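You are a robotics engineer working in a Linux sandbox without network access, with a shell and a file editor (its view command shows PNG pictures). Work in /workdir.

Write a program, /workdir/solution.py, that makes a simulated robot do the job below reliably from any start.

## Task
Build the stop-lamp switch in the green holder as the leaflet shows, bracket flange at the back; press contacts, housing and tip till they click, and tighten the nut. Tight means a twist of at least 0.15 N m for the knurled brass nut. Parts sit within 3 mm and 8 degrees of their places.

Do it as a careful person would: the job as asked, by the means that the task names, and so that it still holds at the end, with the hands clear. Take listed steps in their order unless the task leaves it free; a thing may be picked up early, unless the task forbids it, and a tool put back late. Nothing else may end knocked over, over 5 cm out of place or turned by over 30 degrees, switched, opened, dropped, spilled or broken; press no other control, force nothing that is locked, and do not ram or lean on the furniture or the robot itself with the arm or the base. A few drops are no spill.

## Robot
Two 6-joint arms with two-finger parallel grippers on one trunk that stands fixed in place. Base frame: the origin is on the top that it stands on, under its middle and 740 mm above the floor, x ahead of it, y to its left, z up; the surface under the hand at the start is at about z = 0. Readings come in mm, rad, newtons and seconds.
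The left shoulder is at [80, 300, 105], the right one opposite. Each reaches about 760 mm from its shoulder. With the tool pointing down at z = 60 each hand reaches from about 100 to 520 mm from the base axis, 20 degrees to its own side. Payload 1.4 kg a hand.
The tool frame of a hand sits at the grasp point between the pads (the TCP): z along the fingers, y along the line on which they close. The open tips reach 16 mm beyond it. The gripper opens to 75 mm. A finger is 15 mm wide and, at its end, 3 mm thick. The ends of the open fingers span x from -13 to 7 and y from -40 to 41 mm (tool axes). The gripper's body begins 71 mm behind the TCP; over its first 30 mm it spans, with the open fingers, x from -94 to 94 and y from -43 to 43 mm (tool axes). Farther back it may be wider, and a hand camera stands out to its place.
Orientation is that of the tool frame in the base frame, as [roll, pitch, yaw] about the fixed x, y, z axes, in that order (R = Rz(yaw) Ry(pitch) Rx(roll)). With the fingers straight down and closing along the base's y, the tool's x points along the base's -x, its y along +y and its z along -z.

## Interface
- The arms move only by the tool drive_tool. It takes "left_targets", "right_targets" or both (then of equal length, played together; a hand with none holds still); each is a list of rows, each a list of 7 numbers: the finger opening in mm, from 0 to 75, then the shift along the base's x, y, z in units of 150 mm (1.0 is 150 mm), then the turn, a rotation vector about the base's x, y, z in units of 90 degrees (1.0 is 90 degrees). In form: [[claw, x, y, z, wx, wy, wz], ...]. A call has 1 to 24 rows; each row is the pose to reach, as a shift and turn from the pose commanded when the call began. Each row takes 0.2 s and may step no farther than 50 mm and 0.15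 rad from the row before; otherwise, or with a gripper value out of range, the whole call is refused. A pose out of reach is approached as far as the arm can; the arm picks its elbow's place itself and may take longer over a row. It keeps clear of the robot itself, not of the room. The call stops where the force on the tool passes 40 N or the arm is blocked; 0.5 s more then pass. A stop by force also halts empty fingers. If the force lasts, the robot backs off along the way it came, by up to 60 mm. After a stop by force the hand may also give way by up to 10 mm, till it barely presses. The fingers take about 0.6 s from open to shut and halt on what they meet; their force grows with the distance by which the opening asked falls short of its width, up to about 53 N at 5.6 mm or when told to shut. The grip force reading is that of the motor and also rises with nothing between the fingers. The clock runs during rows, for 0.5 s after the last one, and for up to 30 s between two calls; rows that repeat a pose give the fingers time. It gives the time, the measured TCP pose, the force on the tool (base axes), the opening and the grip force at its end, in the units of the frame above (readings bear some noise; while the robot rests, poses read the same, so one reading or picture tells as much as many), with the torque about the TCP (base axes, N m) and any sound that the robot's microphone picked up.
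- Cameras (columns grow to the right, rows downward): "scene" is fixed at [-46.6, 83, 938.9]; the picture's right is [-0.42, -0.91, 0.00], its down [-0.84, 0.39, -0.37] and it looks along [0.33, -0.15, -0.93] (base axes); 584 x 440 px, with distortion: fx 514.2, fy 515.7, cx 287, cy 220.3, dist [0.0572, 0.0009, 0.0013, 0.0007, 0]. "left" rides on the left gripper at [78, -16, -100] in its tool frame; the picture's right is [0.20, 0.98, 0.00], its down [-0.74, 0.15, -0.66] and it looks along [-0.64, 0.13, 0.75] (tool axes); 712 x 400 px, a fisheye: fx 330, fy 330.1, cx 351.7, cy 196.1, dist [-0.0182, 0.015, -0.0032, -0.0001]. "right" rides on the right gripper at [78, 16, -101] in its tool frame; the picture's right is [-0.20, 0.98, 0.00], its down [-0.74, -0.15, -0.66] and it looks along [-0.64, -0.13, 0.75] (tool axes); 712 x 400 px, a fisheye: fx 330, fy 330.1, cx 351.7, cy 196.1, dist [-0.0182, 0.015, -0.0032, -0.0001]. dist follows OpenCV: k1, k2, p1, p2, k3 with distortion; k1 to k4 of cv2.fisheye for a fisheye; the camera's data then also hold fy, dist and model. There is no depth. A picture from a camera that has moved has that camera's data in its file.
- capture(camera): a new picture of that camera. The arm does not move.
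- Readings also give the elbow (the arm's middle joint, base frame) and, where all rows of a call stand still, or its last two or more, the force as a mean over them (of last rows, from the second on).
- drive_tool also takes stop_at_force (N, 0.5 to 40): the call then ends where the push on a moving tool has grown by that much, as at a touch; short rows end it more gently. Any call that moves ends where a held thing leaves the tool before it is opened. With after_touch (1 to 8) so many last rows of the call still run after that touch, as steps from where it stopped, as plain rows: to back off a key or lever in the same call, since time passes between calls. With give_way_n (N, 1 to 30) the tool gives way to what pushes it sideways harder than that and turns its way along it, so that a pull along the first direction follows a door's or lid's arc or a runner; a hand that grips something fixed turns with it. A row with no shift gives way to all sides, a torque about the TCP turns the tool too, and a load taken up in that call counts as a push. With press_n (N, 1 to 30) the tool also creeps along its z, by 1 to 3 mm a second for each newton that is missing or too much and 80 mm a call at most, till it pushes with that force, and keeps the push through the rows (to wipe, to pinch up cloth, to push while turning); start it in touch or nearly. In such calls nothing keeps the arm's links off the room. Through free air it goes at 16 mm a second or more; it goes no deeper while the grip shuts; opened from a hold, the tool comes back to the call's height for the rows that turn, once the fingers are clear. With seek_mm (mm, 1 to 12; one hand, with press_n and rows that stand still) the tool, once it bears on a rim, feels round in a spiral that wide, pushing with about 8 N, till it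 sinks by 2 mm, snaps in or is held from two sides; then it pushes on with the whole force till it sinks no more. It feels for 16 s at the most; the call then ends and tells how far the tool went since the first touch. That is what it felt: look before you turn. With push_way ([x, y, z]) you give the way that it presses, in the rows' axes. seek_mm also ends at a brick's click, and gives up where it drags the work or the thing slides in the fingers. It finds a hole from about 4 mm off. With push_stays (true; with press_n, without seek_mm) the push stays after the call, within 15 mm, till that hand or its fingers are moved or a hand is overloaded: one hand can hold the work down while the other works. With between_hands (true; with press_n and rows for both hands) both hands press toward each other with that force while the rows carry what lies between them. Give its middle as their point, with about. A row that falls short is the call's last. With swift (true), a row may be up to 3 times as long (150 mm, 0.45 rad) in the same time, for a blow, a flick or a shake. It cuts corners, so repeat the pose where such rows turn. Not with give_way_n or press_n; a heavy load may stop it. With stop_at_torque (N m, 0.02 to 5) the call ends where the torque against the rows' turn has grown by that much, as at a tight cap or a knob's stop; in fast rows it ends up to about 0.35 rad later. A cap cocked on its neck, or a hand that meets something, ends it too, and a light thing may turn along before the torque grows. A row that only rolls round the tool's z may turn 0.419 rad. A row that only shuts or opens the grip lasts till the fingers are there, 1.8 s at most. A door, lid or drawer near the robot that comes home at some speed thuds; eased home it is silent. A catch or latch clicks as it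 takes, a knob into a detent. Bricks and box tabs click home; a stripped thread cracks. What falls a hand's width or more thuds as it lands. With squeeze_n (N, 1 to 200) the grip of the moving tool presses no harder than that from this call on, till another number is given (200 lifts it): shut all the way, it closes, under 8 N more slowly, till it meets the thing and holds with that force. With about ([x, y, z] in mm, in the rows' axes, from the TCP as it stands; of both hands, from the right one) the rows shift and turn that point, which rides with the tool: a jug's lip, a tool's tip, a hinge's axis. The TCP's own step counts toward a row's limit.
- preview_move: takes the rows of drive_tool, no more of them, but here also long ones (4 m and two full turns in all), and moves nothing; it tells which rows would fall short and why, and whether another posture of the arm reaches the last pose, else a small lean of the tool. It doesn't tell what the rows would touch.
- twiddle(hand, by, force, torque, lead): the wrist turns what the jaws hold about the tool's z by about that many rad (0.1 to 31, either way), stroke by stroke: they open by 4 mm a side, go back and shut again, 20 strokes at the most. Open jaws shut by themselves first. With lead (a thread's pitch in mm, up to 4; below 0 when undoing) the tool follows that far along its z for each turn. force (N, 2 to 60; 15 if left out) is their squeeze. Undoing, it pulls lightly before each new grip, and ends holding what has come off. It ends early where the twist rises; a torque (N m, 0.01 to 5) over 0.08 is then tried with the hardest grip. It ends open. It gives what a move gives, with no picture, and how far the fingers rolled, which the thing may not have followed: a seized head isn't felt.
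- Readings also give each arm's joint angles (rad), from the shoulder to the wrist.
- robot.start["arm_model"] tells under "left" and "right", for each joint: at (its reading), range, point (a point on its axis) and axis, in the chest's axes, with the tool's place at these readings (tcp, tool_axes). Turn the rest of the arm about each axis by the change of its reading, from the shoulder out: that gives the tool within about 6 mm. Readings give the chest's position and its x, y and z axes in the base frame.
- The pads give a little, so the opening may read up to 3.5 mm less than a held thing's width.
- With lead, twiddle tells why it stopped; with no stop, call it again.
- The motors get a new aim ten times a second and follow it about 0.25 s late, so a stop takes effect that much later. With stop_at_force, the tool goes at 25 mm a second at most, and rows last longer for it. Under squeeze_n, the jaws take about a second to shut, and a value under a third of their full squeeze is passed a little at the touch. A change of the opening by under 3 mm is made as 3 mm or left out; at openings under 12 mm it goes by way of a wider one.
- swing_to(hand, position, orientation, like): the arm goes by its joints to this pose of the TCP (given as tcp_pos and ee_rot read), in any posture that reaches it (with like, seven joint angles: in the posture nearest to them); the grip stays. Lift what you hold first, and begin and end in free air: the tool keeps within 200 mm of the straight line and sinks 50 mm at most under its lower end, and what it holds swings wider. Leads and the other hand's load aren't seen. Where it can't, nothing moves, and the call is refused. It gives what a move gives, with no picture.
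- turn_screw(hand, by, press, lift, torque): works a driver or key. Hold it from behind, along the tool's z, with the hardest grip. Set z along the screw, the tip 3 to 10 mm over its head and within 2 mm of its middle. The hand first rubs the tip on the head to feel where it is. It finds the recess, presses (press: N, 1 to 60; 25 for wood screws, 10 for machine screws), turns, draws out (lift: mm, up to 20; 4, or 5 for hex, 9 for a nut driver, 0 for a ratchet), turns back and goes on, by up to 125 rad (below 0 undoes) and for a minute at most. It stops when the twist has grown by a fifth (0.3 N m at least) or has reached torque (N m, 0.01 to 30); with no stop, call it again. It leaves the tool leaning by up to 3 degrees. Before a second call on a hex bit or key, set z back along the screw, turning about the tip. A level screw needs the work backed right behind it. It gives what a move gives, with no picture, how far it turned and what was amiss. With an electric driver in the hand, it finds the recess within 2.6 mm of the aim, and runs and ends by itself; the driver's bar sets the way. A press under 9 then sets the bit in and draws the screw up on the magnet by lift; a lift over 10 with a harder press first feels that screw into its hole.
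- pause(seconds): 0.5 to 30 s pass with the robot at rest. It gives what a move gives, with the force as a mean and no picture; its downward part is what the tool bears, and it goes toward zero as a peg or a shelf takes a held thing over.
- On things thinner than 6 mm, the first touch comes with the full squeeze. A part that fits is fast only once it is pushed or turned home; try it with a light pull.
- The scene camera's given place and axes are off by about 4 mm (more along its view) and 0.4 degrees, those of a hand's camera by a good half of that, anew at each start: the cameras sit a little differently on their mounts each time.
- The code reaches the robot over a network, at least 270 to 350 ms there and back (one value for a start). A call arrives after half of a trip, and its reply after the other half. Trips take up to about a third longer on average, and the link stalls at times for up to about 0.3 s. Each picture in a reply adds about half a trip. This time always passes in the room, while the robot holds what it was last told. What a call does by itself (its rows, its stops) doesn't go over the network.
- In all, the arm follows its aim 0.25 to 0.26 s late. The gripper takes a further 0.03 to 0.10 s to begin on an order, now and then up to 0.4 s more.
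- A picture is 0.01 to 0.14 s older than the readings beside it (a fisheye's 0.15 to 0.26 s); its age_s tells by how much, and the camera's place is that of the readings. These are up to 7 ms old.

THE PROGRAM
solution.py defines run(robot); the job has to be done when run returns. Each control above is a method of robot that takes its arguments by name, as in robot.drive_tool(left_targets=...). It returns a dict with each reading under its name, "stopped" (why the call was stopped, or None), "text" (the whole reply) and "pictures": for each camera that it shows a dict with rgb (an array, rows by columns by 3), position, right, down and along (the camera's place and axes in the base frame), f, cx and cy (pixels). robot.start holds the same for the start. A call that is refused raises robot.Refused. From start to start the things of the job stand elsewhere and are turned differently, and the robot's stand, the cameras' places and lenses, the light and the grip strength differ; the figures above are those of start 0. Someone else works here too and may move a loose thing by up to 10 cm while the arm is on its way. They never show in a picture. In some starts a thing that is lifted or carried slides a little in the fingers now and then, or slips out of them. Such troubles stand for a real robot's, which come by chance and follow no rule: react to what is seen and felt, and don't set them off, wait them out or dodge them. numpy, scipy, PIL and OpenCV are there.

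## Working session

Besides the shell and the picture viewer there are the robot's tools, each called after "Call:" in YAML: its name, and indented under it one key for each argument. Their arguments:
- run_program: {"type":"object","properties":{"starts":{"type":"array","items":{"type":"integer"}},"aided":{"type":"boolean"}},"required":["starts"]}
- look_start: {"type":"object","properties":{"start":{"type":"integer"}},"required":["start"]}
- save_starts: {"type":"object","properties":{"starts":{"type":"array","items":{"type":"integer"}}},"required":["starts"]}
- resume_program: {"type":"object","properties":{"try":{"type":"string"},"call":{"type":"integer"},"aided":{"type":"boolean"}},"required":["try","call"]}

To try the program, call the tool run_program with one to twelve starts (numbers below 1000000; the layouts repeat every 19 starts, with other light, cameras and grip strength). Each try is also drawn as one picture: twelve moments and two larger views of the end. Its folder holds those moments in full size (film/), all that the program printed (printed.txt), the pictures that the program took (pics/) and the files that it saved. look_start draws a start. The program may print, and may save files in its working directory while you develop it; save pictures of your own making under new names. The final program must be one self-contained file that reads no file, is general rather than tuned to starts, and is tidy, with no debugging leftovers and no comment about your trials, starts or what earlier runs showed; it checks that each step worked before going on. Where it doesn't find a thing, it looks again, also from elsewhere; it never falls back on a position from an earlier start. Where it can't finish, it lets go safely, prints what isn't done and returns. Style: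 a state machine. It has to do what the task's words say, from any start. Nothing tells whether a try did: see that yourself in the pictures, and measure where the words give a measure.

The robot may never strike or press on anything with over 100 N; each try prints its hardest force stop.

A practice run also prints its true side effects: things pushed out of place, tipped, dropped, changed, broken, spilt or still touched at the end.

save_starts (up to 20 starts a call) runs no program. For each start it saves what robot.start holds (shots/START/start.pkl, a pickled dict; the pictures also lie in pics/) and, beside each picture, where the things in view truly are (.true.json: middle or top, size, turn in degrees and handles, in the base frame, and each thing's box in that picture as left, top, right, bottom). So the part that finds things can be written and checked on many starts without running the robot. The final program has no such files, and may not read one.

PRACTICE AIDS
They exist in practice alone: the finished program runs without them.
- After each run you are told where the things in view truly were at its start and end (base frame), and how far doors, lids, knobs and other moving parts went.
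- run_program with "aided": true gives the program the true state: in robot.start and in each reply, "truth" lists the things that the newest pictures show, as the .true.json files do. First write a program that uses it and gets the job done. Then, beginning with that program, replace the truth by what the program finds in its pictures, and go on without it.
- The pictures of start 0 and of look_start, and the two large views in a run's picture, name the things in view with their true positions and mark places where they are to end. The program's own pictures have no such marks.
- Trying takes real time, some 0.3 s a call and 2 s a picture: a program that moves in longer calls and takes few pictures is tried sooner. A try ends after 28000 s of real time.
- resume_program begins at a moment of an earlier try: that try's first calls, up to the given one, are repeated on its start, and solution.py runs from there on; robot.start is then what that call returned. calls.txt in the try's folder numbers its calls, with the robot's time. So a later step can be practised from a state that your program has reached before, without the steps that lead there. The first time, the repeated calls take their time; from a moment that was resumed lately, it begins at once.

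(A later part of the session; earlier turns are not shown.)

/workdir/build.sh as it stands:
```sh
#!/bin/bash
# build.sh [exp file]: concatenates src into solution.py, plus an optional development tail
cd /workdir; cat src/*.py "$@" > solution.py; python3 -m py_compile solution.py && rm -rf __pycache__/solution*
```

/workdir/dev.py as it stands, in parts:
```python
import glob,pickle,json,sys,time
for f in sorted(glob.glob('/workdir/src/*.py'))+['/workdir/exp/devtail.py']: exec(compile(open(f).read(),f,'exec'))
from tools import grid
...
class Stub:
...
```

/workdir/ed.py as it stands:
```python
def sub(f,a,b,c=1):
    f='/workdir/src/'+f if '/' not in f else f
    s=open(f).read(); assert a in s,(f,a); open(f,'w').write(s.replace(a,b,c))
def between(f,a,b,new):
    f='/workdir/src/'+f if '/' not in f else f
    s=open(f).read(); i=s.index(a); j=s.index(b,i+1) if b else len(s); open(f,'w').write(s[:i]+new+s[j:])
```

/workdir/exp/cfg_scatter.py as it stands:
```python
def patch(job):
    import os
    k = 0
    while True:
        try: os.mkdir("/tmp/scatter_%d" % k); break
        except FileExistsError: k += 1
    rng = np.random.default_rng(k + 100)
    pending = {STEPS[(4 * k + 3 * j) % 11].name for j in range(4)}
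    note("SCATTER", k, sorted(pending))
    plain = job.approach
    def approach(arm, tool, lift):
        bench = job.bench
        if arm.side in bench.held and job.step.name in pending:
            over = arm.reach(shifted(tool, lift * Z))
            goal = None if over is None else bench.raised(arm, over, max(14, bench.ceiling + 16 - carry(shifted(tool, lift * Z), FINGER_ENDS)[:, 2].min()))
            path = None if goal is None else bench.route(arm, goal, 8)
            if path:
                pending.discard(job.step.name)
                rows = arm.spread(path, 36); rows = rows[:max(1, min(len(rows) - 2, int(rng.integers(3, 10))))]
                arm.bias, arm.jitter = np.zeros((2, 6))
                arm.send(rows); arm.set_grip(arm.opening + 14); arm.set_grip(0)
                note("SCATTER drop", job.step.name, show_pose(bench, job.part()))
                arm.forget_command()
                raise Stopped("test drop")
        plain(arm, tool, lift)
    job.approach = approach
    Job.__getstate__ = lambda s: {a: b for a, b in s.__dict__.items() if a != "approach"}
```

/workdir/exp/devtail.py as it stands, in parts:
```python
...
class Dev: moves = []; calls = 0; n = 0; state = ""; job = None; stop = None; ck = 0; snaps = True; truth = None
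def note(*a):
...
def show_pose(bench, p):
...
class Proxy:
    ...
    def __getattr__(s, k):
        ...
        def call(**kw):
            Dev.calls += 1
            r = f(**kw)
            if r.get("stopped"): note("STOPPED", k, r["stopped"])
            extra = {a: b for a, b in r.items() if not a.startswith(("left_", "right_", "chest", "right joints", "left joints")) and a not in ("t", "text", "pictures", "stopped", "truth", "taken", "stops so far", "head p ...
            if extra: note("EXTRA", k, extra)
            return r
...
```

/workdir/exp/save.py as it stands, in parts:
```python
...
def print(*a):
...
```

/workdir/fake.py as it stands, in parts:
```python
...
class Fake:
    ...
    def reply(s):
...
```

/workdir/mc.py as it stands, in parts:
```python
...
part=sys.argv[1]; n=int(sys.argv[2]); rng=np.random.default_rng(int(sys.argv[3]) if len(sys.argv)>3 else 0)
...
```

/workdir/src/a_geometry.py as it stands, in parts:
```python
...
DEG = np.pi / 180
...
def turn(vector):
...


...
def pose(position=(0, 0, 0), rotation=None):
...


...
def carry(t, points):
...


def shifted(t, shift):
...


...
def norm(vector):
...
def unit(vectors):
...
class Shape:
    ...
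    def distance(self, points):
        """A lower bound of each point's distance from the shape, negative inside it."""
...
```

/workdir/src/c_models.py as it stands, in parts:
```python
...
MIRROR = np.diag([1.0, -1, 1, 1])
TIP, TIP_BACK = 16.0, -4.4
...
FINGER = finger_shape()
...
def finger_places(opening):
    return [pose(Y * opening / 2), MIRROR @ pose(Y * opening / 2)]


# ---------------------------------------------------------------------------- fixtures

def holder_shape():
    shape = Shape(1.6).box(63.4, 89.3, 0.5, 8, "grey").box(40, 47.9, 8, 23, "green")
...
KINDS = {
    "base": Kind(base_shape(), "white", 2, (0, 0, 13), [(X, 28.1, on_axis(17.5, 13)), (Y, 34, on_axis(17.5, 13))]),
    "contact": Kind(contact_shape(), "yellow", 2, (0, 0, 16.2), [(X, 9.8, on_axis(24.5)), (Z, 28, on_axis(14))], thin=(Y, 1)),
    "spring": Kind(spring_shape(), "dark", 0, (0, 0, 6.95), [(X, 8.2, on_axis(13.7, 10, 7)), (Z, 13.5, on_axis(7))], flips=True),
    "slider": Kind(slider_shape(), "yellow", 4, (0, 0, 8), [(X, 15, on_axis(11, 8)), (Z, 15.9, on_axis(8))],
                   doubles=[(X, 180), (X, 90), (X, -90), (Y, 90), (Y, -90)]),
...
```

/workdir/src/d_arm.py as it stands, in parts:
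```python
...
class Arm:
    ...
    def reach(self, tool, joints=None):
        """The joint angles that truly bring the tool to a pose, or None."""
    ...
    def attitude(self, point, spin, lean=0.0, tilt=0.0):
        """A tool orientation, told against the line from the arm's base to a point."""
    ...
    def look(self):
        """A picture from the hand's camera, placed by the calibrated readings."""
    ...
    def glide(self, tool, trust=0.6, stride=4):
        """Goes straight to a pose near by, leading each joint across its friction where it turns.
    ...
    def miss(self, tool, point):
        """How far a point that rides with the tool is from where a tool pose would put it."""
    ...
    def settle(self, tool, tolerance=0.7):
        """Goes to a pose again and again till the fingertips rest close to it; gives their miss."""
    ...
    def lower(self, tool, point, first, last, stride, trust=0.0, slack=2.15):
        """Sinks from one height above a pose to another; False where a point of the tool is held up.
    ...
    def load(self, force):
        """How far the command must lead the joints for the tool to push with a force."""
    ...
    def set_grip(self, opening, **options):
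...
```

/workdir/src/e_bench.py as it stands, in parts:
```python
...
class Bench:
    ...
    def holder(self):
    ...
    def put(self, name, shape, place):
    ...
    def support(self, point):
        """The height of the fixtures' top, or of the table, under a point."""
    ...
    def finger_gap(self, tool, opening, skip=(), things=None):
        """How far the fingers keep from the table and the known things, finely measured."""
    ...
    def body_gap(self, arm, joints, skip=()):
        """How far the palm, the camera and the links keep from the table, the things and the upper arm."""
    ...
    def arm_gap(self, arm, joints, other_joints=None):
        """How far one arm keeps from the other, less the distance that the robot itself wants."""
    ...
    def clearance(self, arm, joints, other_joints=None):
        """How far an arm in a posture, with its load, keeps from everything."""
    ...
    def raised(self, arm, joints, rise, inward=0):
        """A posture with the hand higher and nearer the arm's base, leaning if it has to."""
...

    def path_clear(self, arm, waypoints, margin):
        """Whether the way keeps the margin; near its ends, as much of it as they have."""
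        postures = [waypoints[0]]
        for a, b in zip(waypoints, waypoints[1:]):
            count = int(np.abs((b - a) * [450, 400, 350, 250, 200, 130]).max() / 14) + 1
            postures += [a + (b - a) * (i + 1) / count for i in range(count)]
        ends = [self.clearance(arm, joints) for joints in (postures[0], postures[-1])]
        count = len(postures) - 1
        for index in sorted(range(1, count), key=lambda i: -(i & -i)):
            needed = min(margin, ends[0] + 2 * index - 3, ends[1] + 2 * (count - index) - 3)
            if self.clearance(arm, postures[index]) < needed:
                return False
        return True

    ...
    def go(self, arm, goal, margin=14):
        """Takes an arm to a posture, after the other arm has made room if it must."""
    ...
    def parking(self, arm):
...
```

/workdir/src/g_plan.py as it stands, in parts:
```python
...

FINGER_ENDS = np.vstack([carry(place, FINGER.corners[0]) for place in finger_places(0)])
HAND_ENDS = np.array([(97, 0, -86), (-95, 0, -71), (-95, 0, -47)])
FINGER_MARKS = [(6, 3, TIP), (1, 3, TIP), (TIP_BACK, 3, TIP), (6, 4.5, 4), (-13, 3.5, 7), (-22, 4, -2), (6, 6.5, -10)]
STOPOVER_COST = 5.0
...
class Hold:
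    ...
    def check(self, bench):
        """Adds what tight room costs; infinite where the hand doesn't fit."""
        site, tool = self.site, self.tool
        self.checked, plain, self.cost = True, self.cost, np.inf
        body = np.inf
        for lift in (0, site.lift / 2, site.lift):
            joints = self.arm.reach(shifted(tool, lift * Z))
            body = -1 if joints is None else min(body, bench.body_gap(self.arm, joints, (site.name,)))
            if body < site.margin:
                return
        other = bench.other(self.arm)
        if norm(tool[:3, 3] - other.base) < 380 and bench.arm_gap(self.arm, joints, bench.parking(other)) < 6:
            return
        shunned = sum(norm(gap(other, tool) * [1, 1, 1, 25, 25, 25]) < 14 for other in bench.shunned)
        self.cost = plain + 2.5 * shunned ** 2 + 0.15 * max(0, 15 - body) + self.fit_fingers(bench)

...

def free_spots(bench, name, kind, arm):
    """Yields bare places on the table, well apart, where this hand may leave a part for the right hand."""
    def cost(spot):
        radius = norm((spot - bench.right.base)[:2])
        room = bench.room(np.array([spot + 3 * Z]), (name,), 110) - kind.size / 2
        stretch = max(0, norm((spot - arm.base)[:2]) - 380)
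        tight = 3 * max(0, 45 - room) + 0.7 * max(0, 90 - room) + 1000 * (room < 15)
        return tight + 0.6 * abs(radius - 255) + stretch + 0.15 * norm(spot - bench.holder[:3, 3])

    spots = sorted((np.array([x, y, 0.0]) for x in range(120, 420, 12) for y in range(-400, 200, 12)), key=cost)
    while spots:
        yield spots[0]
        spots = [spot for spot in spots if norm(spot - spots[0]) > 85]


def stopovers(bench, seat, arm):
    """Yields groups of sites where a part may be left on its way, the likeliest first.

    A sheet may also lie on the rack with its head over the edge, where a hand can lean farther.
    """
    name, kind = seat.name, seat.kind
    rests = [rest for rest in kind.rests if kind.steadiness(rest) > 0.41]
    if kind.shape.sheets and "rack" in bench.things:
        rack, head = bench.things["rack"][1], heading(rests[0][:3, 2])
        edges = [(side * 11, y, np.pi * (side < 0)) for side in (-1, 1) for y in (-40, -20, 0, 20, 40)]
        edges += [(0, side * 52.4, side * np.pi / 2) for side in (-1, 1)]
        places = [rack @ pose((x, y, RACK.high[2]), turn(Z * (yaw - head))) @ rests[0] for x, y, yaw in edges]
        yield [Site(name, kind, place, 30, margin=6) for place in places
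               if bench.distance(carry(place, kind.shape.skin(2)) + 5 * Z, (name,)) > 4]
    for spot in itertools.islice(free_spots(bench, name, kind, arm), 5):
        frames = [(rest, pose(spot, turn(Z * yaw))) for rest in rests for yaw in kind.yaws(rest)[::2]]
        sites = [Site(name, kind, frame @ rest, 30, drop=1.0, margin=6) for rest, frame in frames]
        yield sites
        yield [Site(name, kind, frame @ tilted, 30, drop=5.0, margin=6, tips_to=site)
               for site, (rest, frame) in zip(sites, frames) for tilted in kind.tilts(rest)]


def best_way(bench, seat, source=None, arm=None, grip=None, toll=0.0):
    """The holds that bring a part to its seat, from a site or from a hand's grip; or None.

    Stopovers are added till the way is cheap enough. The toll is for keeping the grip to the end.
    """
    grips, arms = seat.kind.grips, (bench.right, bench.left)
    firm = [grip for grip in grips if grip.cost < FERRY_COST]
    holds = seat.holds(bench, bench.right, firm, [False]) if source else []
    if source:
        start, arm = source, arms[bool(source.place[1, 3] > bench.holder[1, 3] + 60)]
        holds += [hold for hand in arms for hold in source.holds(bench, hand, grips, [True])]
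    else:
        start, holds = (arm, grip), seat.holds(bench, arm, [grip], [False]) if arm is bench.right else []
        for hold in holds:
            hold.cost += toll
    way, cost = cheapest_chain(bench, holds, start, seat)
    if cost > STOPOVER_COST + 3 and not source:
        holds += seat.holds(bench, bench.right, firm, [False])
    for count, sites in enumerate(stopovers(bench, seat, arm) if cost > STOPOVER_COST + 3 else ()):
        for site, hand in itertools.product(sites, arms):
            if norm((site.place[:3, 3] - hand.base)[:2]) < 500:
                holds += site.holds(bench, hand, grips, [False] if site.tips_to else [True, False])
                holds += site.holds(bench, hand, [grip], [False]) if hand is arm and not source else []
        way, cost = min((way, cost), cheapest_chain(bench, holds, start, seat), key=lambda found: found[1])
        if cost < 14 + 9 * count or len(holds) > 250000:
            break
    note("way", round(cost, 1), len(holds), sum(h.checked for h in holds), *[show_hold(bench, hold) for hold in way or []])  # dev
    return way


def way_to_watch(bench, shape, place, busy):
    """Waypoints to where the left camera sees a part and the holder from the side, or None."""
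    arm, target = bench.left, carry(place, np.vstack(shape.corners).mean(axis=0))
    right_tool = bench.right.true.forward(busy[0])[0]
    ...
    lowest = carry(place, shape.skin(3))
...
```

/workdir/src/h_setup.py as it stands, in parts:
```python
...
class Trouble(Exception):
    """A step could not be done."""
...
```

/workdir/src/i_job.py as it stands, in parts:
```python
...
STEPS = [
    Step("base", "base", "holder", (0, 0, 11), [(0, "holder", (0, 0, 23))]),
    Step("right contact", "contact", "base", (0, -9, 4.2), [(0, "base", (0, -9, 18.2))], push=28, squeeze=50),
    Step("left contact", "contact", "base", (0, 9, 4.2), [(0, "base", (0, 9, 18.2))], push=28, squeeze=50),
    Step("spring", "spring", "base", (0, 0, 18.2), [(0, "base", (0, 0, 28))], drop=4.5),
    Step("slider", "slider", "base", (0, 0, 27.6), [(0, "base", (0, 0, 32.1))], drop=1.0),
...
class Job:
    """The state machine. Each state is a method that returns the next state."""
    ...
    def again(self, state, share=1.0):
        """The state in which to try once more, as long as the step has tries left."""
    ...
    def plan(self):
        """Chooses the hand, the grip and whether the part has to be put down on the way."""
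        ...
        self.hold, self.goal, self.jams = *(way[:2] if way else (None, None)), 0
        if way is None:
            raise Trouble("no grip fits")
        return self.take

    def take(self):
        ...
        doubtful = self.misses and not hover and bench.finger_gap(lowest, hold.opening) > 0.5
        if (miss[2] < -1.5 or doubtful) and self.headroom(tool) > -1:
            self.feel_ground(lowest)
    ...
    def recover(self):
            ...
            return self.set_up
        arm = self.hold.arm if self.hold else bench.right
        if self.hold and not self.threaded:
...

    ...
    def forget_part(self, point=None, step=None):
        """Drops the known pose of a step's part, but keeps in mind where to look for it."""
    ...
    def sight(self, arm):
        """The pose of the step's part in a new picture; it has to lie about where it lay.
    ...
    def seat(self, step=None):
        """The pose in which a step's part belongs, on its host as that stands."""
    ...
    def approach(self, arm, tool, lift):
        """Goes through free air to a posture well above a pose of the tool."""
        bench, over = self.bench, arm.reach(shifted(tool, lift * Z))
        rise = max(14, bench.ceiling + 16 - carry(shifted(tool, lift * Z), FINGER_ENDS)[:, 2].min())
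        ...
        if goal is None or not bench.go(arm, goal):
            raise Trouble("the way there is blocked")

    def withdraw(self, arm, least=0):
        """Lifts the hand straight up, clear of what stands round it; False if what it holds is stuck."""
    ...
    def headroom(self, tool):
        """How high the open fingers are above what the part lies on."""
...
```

```bash
cd /workdir; cat > p.py <<'E'
from ed import *
A,C,G,J,H,E,D,F=['src/%s.py'%n for n in ('a_geometry','c_models','g_plan','i_job','h_setup','e_bench','d_arm','f_find')]
# hand ends into models
sub(G,'''FINGER_ENDS = np.vstack([carry(place, FINGER.corners[0]) for place in finger_places(0)])
HAND_ENDS = np.array([(97, 0, -86), (-95, 0, -71), (-95, 0, -47)])
''','')
sub(C,'''    return [pose(Y * opening / 2), MIRROR @ pose(Y * opening / 2)]
''','''    return [pose(Y * opening / 2), MIRROR @ pose(Y * opening / 2)]


FINGER_ENDS = np.vstack([carry(place, FINGER.corners[0]) for place in finger_places(0)])
HAND_ENDS = np.array([(97, 0, -86), (-95, 0, -71), (-95, 0, -47)])
''')
sub(E,'''    def path_clear(self''','''    def over(self, arm, tool):
        """The posture well above a pose of the tool from which the hand comes down to it, or None."""
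        joints = arm.reach(tool)
        rise = max(14, self.ceiling + 16 - carry(tool, FINGER_ENDS)[:, 2].min())
        return None if joints is None else self.raised(arm, joints, rise)

    def path_clear(self''')
between(J,'''        bench, over = self.bench, arm.reach(shifted(tool, lift * Z))''','''            raise Trouble("the way there is blocked")''','''        goal = self.bench.over(arm, shifted(tool, lift * Z))
        if goal is None or not self.bench.go(arm, goal):
''')
between(G,'''        body = np.inf
        for lift in (0, site.lift / 2''','''        shunned = sum(''','''        body = bench.hand_room(self.arm, tool, site.lift, site.name, site.margin)
        if body < site.margin:
            return
''')
sub(E,'''    def path_clear(self''','''    def hand_room(self, arm, tool, lift, name, margin):
        """The body's least gap on the way down to a pose at a part; it ends at the first gap under the margin."""
        least = np.inf
        for share in (0, 1, 0.5, None):
            joints = self.over(arm, shifted(tool, lift * Z)) if share is None else arm.reach(shifted(tool, share * lift * Z))
            least = -1 if joints is None else min(least, self.body_gap(arm, joints, (name,)))
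            if least < margin:
                return least
        other = self.other(arm)
        crowded = norm(tool[:3, 3] - other.base) < 380 and self.arm_gap(arm, joints, self.parking(other)) < 6
        return -1 if crowded else least

    def path_clear(self''')
# spots and shoves
between(G,'def free_spots(','def stopovers(','''def spot_cost(bench, name, kind, arm, spot):
    """How poor a place on the table is for a hand to leave a part for the right hand."""
    radius = norm((spot - bench.right.base)[:2])
    room = bench.room(np.array([spot + 3 * Z]), (name,), 110) - kind.size / 2
    stretch = max(0, norm((spot - arm.base)[:2]) - 380)
    tight = 3 * max(0, 45 - room) + 0.7 * max(0, 90 - room) + 1000 * (room < 15)
    return tight + 0.6 * abs(radius - 255) + stretch + 0.15 * norm(spot - bench.holder[:3, 3])


def free_spots(bench, name, kind, arm):
    """Yields bare places on the table, well apart, where this hand may leave a part for the right hand."""
    spots = sorted((np.array([x, y, 0.0]) for x in range(120, 420, 12) for y in range(-400, 200, 12)),
                   key=functools.partial(spot_cost, bench, name, kind, arm))
    while spots:
        yield spots[0]
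        spots = [spot for spot in spots if norm(spot - spots[0]) > 85]


''')
sub(G,'def way_to_watch(','''def way_to_shove(bench, name, kind):
    """An arm, a pose of its shut fingers beside a part and a shift that pushes the part to a better place; or None."""
    place = bench.things[name][1]
    skin, centre = carry(place, kind.shape.skin(3)) + Z, carry(place, kind.centre)
    level, hemmed = bench.support(centre), min(0.5, bench.distance(skin, (name,)) - 1)
    shifts = [length * turn(Z * angle) @ X for angle in np.arange(0, 360, 22.5) * DEG for length in (25, 45)]
    shifts = [shift for shift in shifts
              if all(bench.distance(skin + share * shift, (name,)) > hemmed for share in (0.2, 0.45, 0.7, 1))]
    shifts.sort(key=lambda shift: spot_cost(bench, name, kind, bench.right, (centre + shift) * [1, 1, 0]))
    angles = sorted(itertools.product(np.arange(-90, 91, 45), np.arange(-30, 46, 15), np.arange(-45, 46, 15)),
                    key=lambda a: np.hypot(a[1], a[2]) + 0.05 * abs(a[0]))
    arms = sorted((bench.right, bench.left), key=lambda arm: abs(norm((centre - arm.base)[:2]) - 300))
    for shift, angle, arm in itertools.product(shifts, angles, arms):
        tool = pose(rotation=arm.attitude(centre, *np.array(angle) * DEG))
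        ends, way = carry(tool, FINGER_ENDS), unit(shift)
        behind = ((centre - skin) @ way).max() + 10
        tool = shifted(tool, (centre - behind * way - carry(tool, TIP * Z)) * [1, 1, 0] + (level + 2 - ends[:, 2].min()) * Z)
        tools = [shifted(tool, share * (shift + 6 * way)) for share in (0, 1, 0.5)]
        if (carry(tool, HAND_ENDS)[:, 2].min() > level + 10
                and all(bench.hand_room(arm, at, 25, name, 6) >= 6 for at in tools[:2])
                and all(bench.finger_gap(shifted(tool, lift * Z), 0) > 1.8 for lift in (0, 8, 16))
                and all(bench.finger_gap(at, 0, (name,)) > 1.8 for at in tools[1:])):
            return arm, tool, shift + 6 * way
    return None


def way_to_watch(''')
sub(J,'''        if way is None:
            raise Trouble("no grip fits")
        return self.take
''','''        return self.take if way else self.shove

    def shove(self):
        """Pushes a part that no grip fits over the table to where there is more room."""
        bench, step = self.bench, self.step
        place, way = bench.things[step.name][1], way_to_shove(bench, step.name, step.kind)
        if way is None:
            raise Trouble("no grip fits")
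        arm, tool, shift = way
        note("shove", arm.side, show_pose(bench, tool), shift)  # dev
        arm.grip = 0.0
        self.approach(arm, tool, 25)
        tool = shifted(tool, carry(self.sight(arm), step.kind.centre) - carry(place, step.kind.centre))
        arm.settle(shifted(tool, 18 * Z), 1.5)
        arm.lower(tool, TIP * Z, 12, -8, 1.5, 0.35, slack=3.2)
        tool = shifted(tool, (arm.tool[2, 3] - tool[2, 3]) * Z)
        if carry(tool, FINGER_ENDS)[:, 2].min() < bench.support(carry(place, step.kind.centre)) + 6:
            tool = shifted(tool, min(3, 0.25 * np.ptp(carry(place, step.kind.corners)[:, 2]) - 0.6) * Z)
            for share in (0, 0.5, 1, 0.85):
                arm.glide(shifted(tool, share * shift), 0.0)
        self.withdraw(arm, 15)
        self.forget_part(carry(place, step.kind.centre) + 0.8 * shift)
        return self.again(self.find)
''')
sub(J,'arm = self.hold.arm if self.hold else bench.right','arm = self.hold.arm if self.hold else min((bench.right, bench.left), key=lambda arm: arm.tool[2, 3])')
sub(J,'''        if (miss[2] < -1.5 or doubtful) and self.headroom(tool) > -1:''','''        if (miss[2] < -1.5 or doubtful) and self.headroom(tool) > -1 and carry(lowest, HAND_ENDS)[:, 2].min() > 8:''')
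E
python3 p.py; sed -n 1,60p src/a_geometry.py; cat mc.py
```

```text
"""Builds the stop-lamp switch in the green holder, step by step as on the leaflet.

The right hand assembles. The left hand is a second eye and fetches parts that lie too far
left. The arms' readings are some degrees off, so every pose that matters is measured by
fitting edge models of the fixtures, the parts and the fingers to the hand cameras' pictures.
Lengths are in mm, angles in rad, and poses are 4 x 4 matrices in the base frame.
"""
import functools
import itertools

import cv2
import numpy as np
from scipy.optimize import least_squares
from scipy.spatial import ConvexHull, cKDTree
from scipy.spatial.distance import cdist
from scipy.spatial.transform import Rotation

DEG = np.pi / 180
X, Y, Z = np.eye(3)


# ---------------------------------------------------------------------------- rigid poses

def turn(vector):
    return cv2.Rodrigues(np.asarray(vector, float))[0]


def rotvec(matrix):
    return Rotation.from_matrix(matrix[:3, :3]).as_rotvec()


def pose(position=(0, 0, 0), rotation=None):
    result = np.eye(4)
    result[:3, 3] = position
    if rotation is not None:
        result[:3, :3] = rotation
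    return result


def spun(axis, angle):
    return pose(rotation=turn(np.asarray(axis, float) * angle))


def inverse(t):
    return pose(-t[:3, :3].T @ t[:3, 3], t[:3, :3].T)


def carry(t, points):
    return np.asarray(points, float) @ t[:3, :3].T + t[:3, 3]


def shifted(t, shift):
    return pose(t[:3, 3] + shift, t[:3, :3])


def nudged(t, step):
    """The pose shifted by step[:3] and turned about its own origin by step[3:]."""
    return pose(t[:3, 3] + step[:3], turn(step[3:]) @ t[:3, :3])


"""planner Monte Carlo: mc.py part n [runs]"""
from dev import *
import dev
dev.note=lambda *a: (print("     ",*a) if "-vv" in sys.argv else None)
part=sys.argv[1]; n=int(sys.argv[2]); rng=np.random.default_rng(int(sys.argv[3]) if len(sys.argv)>3 else 0)
cks=[sorted(glob.glob(r+'/ck/*_%s_plan.pkl'%part.replace(' ','')))[:1] for r in sorted(glob.glob('runs/02[14-9]_start*')+glob.glob('runs/0[3-9]*_start*'))]
cks=[c[0] for c in cks if c]
import collections; tally=collections.Counter()
for i in range(n):
    ck=cks[i%len(cks)]; job=load(ck,Stub())['job']; b=job.bench; step=job.step; [a.true.limits.__setitem__((2,0),0.7) for a in (b.left,b.right)]; kind=step.kind
    b.shunned=[]; b.ruled_out=[]; job.leads={s.name:[] for s in STEPS}; src=b.things.pop(step.name)[1][:3,3]
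    r=rng.integers(len(kind.rests))
    while True:
        s=rng.uniform(); p=(src*s+b.holder[:3,3]*(1-s)+rng.normal(size=3)*40)*[1,1,0]
        place=pose(p,turn(Z*rng.uniform(0,7)))@kind.rests[r]; sk=carry(place,kind.shape.skin(2))
        if b.distance(sk)>0.3 and b.floor.distance(sk).min()>0: break
    start=place; b.put(step.name,kind.shape,place); gapn=b.distance(sk,(step.name,)); way=[]; t=time.time()
    for k in range(5):
        try: job.plan()
        except Trouble as e: way.append('FAIL'); break
        way.append('%s%.0f>%.0f%s'%(job.hold.arm.side[0],np.arccos(min(1,-job.hold.tool[2,2]))/DEG,np.arccos(min(1,-job.goal.tool[2,2]))/DEG,'!' if job.goal.site.final else ''))
        if job.goal.site.final: break
        b.put(step.name,kind.shape,(job.goal.site.tips_to or job.goal.site).place); way[-1]+="t"*bool(job.goal.site.tips_to)
    ok=way[-1].endswith('!'); tally[(int(r),len(way) if ok else 'F')]+=1
    if not ok or len(way)>2 or '-v' in sys.argv: print(ck.split('/')[1],'rest',r,show_pose(b,start),'gap%.0f'%gapn,way,'%.0fs'%(time.time()-t))
print(part,[round(float(kind.steadiness(r)),2) for r in kind.rests],sorted(tally.items(),key=str))
```

```bash
cd /workdir; python3 - <<'E'
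import json,glob
T={}
for f in glob.glob('shots/9/pics/*.true.json'):
    for t in json.load(open(f))['things']: T[t['name']]=t
for k,t in T.items(): print({a:b for a,b in t.items() if a!='box'}) if 'door' not in k else 0
E
cat > t4.py <<'E'
from dev import *
job=load('runs/028_start44/ck/0414_slider_plan.pkl',Stub())['job'];b=job.bench;job.misses=0
for i in range(2):
    t=time.time(); s=job.plan(); print(s.__name__,time.time()-t); t=time.time()
    if s!=job.shove: break
    arm,tool,shift=way_to_shove(b,'slider',KINDS['slider']); print(arm.side,tool.round(2),shift,time.time()-t)
    b.put('slider',KINDS['slider'].shape,shifted(b.things['slider'][1],0.8*shift))
E
python3 t4.py
```

```text
{'name': 'white terminal base', 'centre': [243.0, 171.0, 14.0], 'size': [34.0, 28.0, 28.0], 'yaw': 35.0, 'tilt': 0, 'foot_top_z': [0.0, 28.0]}
{'name': 'steel spring', 'centre': [325.0, 124.0, 7.0], 'size': [8.0, 8.0, 14.0], 'yaw': 8.0, 'tilt': 0, 'foot_top_z': [0.0, 14.0]}
{'name': 'yellow slider', 'centre': [177.0, 44.0, 8.0], 'size': [15.0, 15.0, 16.0], 'yaw': -138.0, 'tilt': 0, 'foot_top_z': [0.0, 16.0]}
{'name': 'black plunger', 'centre': [331.0, -12.0, 20.0], 'size': [11.0, 11.0, 41.0], 'yaw': -156.0, 'tilt': 0, 'foot_top_z': [0.0, 41.0]}
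{'name': 'pedal bracket', 'centre': [285.0, -192.0, 17.0], 'size': [26.0, 32.0, 22.0], 'yaw': -47.0, 'tilt': 17, 'foot_top_z': [0.0, 34.0]}
{'name': 'steel washer', 'centre': [263.0, -247.0, 18.0], 'size': [23.0, 24.0, 2.0], 'yaw': -90.0, 'tilt': 0, 'foot_top_z': [17.0, 19.0]}
{'name': 'brass contact', 'centre': [263.0, 97.0, 20.0], 'size': [1.0, 10.0, 28.0], 'yaw': -90.0, 'tilt': 0, 'foot_top_z': [6.0, 34.0]}
{'name': 'blue switch housing', 'centre': [159.0, -251.0, 26.0], 'size': [34.0, 28.0, 51.0], 'yaw': -142.0, 'tilt': 0, 'foot_top_z': [0.0, 51.0]}
{'name': 'knurled brass nut', 'centre': [416.0, -218.0, 5.0], 'size': [23.0, 24.0, 9.0], 'yaw': 135.0, 'tilt': 0, 'foot_top_z': [0.0, 9.0]}
{'name': 'red rubber tip', 'centre': [346.0, 70.0, 6.0], 'size': [14.0, 14.0, 12.0], 'yaw': -24.0, 'tilt': 0, 'foot_top_z': [0.0, 12.0]}
{'name': 'fifth switch plunger', 'centre': [405.0, 286.0, 31.0], 'handles': [[409.0, 285.0, 35.0]], 'moves': 'slides', 'axis': [-0.64, 0.23, -0.73], 'now': 0.0, 'shut_open': [0.0, 8.0]}
{'name': 'sixth switch plunger', 'centre': [406.0, 225.0, 31.0], 'handles': [[409.0, 225.0, 35.0]], 'moves': 'slides', 'axis': [-0.68, -0.08, -0.73], 'now': 0.0, 'shut_open': [0.0, 8.0]}
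{'name': 'third switch plunger', 'centre': [325.0, 286.0, 31.0], 'handles': [[329.0, 285.0, 35.0]], 'moves': 'slides', 'axis': [-0.64, 0.23, -0.73], 'now': 0.0, 'shut_open': [0.0, 8.0]}
way inf 280017 403
shove 26.43606162071228
left [[-0.73  0.68  0.03 58.27]
 [ 0.47  0.53 -0.71 48.84]
 [-0.5  -0.5  -0.71 17.79]
 [ 0.    0.    0.    1.  ]] [ 36.06 -36.06   0.  ] 2.9798038005828857
way 2.0 540 20 {right <-163.7 77.4 0.0 t0 y158> c1.9 lean7 cl158 w15 o24 d0.0 tip[ 0.  -0.2  6.4]} {right <-0.6 0.4 38.5 t0 y90> c0.1 lean8 cl89 w15 o20 d0.0 tip[ 0.  -0.2  6.4]}
take 0.21476221084594727
```

```bash
cd /workdir; cat > p.py <<'E'
from ed import *
G='src/g_plan.py'
sub(G,'''    holds = seat.holds(bench, bench.right, firm, [False]) if source else []
    if source:
        start, arm = source, arms[bool(source.place[1, 3] > bench.holder[1, 3] + 60)]
        holds += [hold for hand in arms for hold in source.holds(bench, hand, grips, [True])]
''','''    takes = [hold for hand in arms if source for hold in source.holds(bench, hand, grips, [True])]
    if source:
        start, arm = source, arms[bool(source.place[1, 3] > bench.holder[1, 3] + 60)]
        holds = seat.holds(bench, bench.right, firm, [False]) + takes
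''')
sub(G,'''        if cost < 14 + 9 * count or len(holds) > 250000:''','''        if cost < 14 + 9 * count or len(holds) > 250000 or (source and all(np.isinf(hold.cost) for hold in takes)):''')
sub('exp/devtail.py','''            if r.get("stopped"): note''','''            if r.get("truth"): Dev.truth = r["truth"]
            if r.get("stopped"): note''')
E
python3 p.py; cat > exp/cfg_fuzz.py <<'E'
def patch(job):
    import os
    k = 0
    while True:
        try: os.mkdir("/tmp/scatter_%d" % k); break
        except FileExistsError: k += 1
    rng = np.random.default_rng(k + int(time.time()) // 10000)
    PLAN = [("slider", "left contact"), ("tip", "bracket"), ("left contact", "spring"), ("base", "washer"), ("bracket", "nut"),
            ("plunger", "slider"), ("housing", "tip"), ("spring", "base"), ("washer", "plunger")][k % 9]
    note("FUZZ", k, PLAN)
    bench, V, S = job.bench, {}, dict(cycle=0, calls=0, t0=0, which=0, force=False, n=0)
    by = {s.name: s for s in STEPS}
    def true_of(point):
        word = job.step.name.split()[-1]
        c = [t for t in Dev.truth or [] if t["name"].endswith(word) and "switch plunger" not in t["name"]]
        t = min(c, key=lambda t: norm(np.array(t["centre"]) - point), default=None)
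        return t and "true %s t%s y%s" % (t["centre"], t.get("tilt"), t.get("yaw"))
    def begin(name):
        for s in STEPS: bench.things.pop("v " + s.name, None)
        for s in STEPS[:STEPS.index(by[name])]: bench.put("v " + s.name, s.kind.shape, V[s.name])
        job.todo = [by[name]] + [s for s in STEPS if s.name != name]; job.done = []
        S["calls"], S["n"] = Dev.calls, 0
    def next_part():
        if not V:
            V["holder"] = bench.holder
            for s in STEPS: V[s.name] = pose(carry(V[s.host], s.seat), bench.holder[:3, :3])
            job.seat = lambda step=None: V[(step or job.step).name]
            job.point_of = lambda name, point: carry(V[name], point)
            begin(PLAN[0])
        t = bench.right.reply["t"]
        if t > 1500: return job.park
        if S["which"] == 0 and t > 800: S["which"] = 1; begin(PLAN[1])
        Job.next_part(job); S["calls"] = Dev.calls
        return job.find
    def plan():
        place = bench.things[job.step.name][1]; c = carry(place, job.step.kind.centre)
        note("FOUND", job.step.name, c.round(), show_pose(bench, place), true_of(c))
        if S["force"]: S["force"] = False; job.hold = None; return job.shove
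        return Job.plan(job)
    def align():
        arm, hold = bench.right, job.hold
        job.approach(arm, hold.tool, hold.site.lift); bench.look(arm)
        note("CYCLE ok", job.step.name, S["n"], "tries", job.tries, "calls", Dev.calls - S["calls"], true_of(job.part()[:3, 3])); S["n"] += 1
        for _ in range(200):
            p = bench.holder[:3, 3] + [rng.uniform(-190, 70), rng.uniform(-230, 190), rng.uniform(75, 125)]
            if norm((p - bench.holder[:3, 3])[:2]) < 55: continue
            q = arm.reach(pose(p, arm.attitude(p, *rng.uniform([-1.5, -0.6, -0.7], [1.5, 0.7, 0.7]))))
            if q is not None and bench.clearance(arm, q) > 10 and bench.go(arm, q): break
        arm.set_grip(arm.opening + 14)
        note("DROP", show_pose(bench, job.part()))
        job.forget_part(carry(job.part(), job.step.kind.centre)); del bench.held["right"]
        S["force"] = rng.uniform() < 0.15
        return job.next_part
    def give_up():
        note("CYCLE FAIL", job.step.name, S["n"], "calls", Dev.calls - S["calls"])
        try: Job.give_up(job)
        except Exception: pass
        if S["which"]: return job.park
        S["which"] = 1; begin(PLAN[1]); return job.next_part
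    def audit(): return job.find
    for f in (next_part, plan, align, give_up, audit): setattr(job, f.__name__, f)
    Job.__getstate__ = lambda s: {a: b for a, b in s.__dict__.items() if not callable(b)}
E
cp exp/cfg_fuzz.py exp/cfg.py; rm -rf /tmp/scatter_*; ./build.sh exp/devtail.py; python3 -c "import solution" ; for p in bracket; do timeout 500 python3 -u mc.py $p 10 1 -v; done
```

```text
Traceback (most recent call last):
  File "/workdir/mc.py", line 21, in <module>
    way.append('%s%.0f>%.0f%s'%(job.hold.arm.side[0],np.arccos(min(1,-job.hold.tool[2,2]))/DEG,np.arccos(min(1,-job.goal.tool[2,2]))/DEG,'!' if job.goal.site.final else ''))
                                ^^^^^^^^^^^^
AttributeError: 'NoneType' object has no attribute 'arm'
```

```bash
cd /workdir && ls && cat mc.py && wc -l src/* && cat exp/cfg.py
```

```text
__pycache__
bak
build.sh
cal1.pkl
cal1.py
cal2.py
cal3.py
cal4.py
cal5.py
dev.py
ed.py
exp
fake.py
finger.pkl
ft
ft0.log
ft1.log
ft1.py
ft2.py
ft3.py
ft_res.pk
kin.py
lg
m1.log
m2.log
m_bracket.log
m_spring.log
mc.py
p.py
pics
runs
sheet.py
shots
solution.py
src
start0
t.py
t2.py
t3.py
t4.py
tools.py
v
views.pkl
"""planner Monte Carlo: mc.py part n [runs]"""
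from dev import *
import dev
dev.note=lambda *a: (print("     ",*a) if "-vv" in sys.argv else None)
part=sys.argv[1]; n=int(sys.argv[2]); rng=np.random.default_rng(int(sys.argv[3]) if len(sys.argv)>3 else 0)
cks=[sorted(glob.glob(r+'/ck/*_%s_plan.pkl'%part.replace(' ','')))[:1] for r in sorted(glob.glob('runs/02[14-9]_start*')+glob.glob('runs/0[3-9]*_start*'))]
cks=[c[0] for c in cks if c]
import collections; tally=collections.Counter()
for i in range(n):
    ck=cks[i%len(cks)]; job=load(ck,Stub())['job']; b=job.bench; step=job.step; [a.true.limits.__setitem__((2,0),0.7) for a in (b.left,b.right)]; kind=step.kind
    b.shunned=[]; b.ruled_out=[]; job.leads={s.name:[] for s in STEPS}; src=b.things.pop(step.name)[1][:3,3]
    r=rng.integers(len(kind.rests))
    while True:
        s=rng.uniform(); p=(src*s+b.holder[:3,3]*(1-s)+rng.normal(size=3)*40)*[1,1,0]
        place=pose(p,turn(Z*rng.uniform(0,7)))@kind.rests[r]; sk=carry(place,kind.shape.skin(2))
        if b.distance(sk)>0.3 and b.floor.distance(sk).min()>0: break
    start=place; b.put(step.name,kind.shape,place); gapn=b.distance(sk,(step.name,)); way=[]; t=time.time()
    for k in range(5):
        try: job.plan()
        except Trouble as e: way.append('FAIL'); break
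        way.append('%s%.0f>%.0f%s'%(job.hold.arm.side[0],np.arccos(min(1,-job.hold.tool[2,2]))/DEG,np.arccos(min(1,-job.goal.tool[2,2]))/DEG,'!' if job.goal.site.final else ''))
        if job.goal.site.final: break
        b.put(step.name,kind.shape,(job.goal.site.tips_to or job.goal.site).place); way[-1]+="t"*bool(job.goal.site.tips_to)
    ok=way[-1].endswith('!'); tally[(int(r),len(way) if ok else 'F')]+=1
    if not ok or len(way)>2 or '-v' in sys.argv: print(ck.split('/')[1],'rest',r,show_pose(b,start),'gap%.0f'%gapn,way,'%.0fs'%(time.time()-t))
print(part,[round(float(kind.steadiness(r)),2) for r in kind.rests],sorted(tally.items(),key=str))
   249 src/a_geometry.py
   387 src/b_vision.py
   297 src/c_models.py
   384 src/d_arm.py
   275 src/e_bench.py
   312 src/f_find.py
   292 src/g_plan.py
   115 src/h_setup.py
   727 src/i_job.py
  3038 total
def patch(job):
    import os
    k = 0
    while True:
        try: os.mkdir("/tmp/scatter_%d" % k); break
        except FileExistsError: k += 1
    rng = np.random.default_rng(k + int(time.time()) // 10000)
    PLAN = [("slider", "left contact"), ("tip", "bracket"), ("left contact", "spring"), ("base", "washer"), ("bracket", "nut"),
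            ("plunger", "slider"), ("housing", "tip"), ("spring", "base"), ("washer", "plunger")][k % 9]
    note("FUZZ", k, PLAN)
    bench, V, S = job.bench, {}, dict(cycle=0, calls=0, t0=0, which=0, force=False, n=0)
    by = {s.name: s for s in STEPS}
    def true_of(point):
        word = job.step.name.split()[-1]
        c = [t for t in Dev.truth or [] if t["name"].endswith(word) and "switch plunger" not in t["name"]]
        t = min(c, key=lambda t: norm(np.array(t["centre"]) - point), default=None)
        return t and "true %s t%s y%s" % (t["centre"], t.get("tilt"), t.get("yaw"))
    def begin(name):
        for s in STEPS: bench.things.pop("v " + s.name, None)
        for s in STEPS[:STEPS.index(by[name])]: bench.put("v " + s.name, s.kind.shape, V[s.name])
        job.todo = [by[name]] + [s for s in STEPS if s.name != name]; job.done = []
        S["calls"], S["n"] = Dev.calls, 0
    def next_part():
        if not V:
            V["holder"] = bench.holder
            for s in STEPS: V[s.name] = pose(carry(V[s.host], s.seat), bench.holder[:3, :3])
            job.seat = lambda step=None: V[(step or job.step).name]
            job.point_of = lambda name, point: carry(V[name], point)
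            begin(PLAN[0])
        t = bench.right.reply["t"]
        if t > 1500: return job.park
        if S["which"] == 0 and t > 800: S["which"] = 1; begin(PLAN[1])
        Job.next_part(job); S["calls"] = Dev.calls
        return job.find
    def plan():
        place = bench.things[job.step.name][1]; c = carry(place, job.step.kind.centre)
        note("FOUND", job.step.name, c.round(), show_pose(bench, place), true_of(c))
        if S["force"]: S["force"] = False; job.hold = None; return job.shove
        return Job.plan(job)
    def align():
        arm, hold = bench.right, job.hold
        job.approach(arm, hold.tool, hold.site.lift); bench.look(arm)
        note("CYCLE ok", job.step.name, S["n"], "tries", job.tries, "calls", Dev.calls - S["calls"], true_of(job.part()[:3, 3])); S["n"] += 1
        for _ in range(200):
            p = bench.holder[:3, 3] + [rng.uniform(-190, 70), rng.uniform(-230, 190), rng.uniform(75, 125)]
            if norm((p - bench.holder[:3, 3])[:2]) < 55: continue
            q = arm.reach(pose(p, arm.attitude(p, *rng.uniform([-1.5, -0.6, -0.7], [1.5, 0.7, 0.7]))))
            if q is not None and bench.clearance(arm, q) > 10 and bench.go(arm, q): break
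        arm.set_grip(arm.opening + 14)
        note("DROP", show_pose(bench, job.part()))
        job.forget_part(carry(job.part(), job.step.kind.centre)); del bench.held["right"]
        S["force"] = rng.uniform() < 0.15
        return job.next_part
    def give_up():
        note("CYCLE FAIL", job.step.name, S["n"], "calls", Dev.calls - S["calls"])
        try: Job.give_up(job)
        except Exception: pass
        if S["which"]: return job.park
        S["which"] = 1; begin(PLAN[1]); return job.next_part
    def audit(): return job.find
    for f in (next_part, plan, align, give_up, audit): setattr(job, f.__name__, f)
    Job.__getstate__ = lambda s: {a: b for a, b in s.__dict__.items() if not callable(b)}
```

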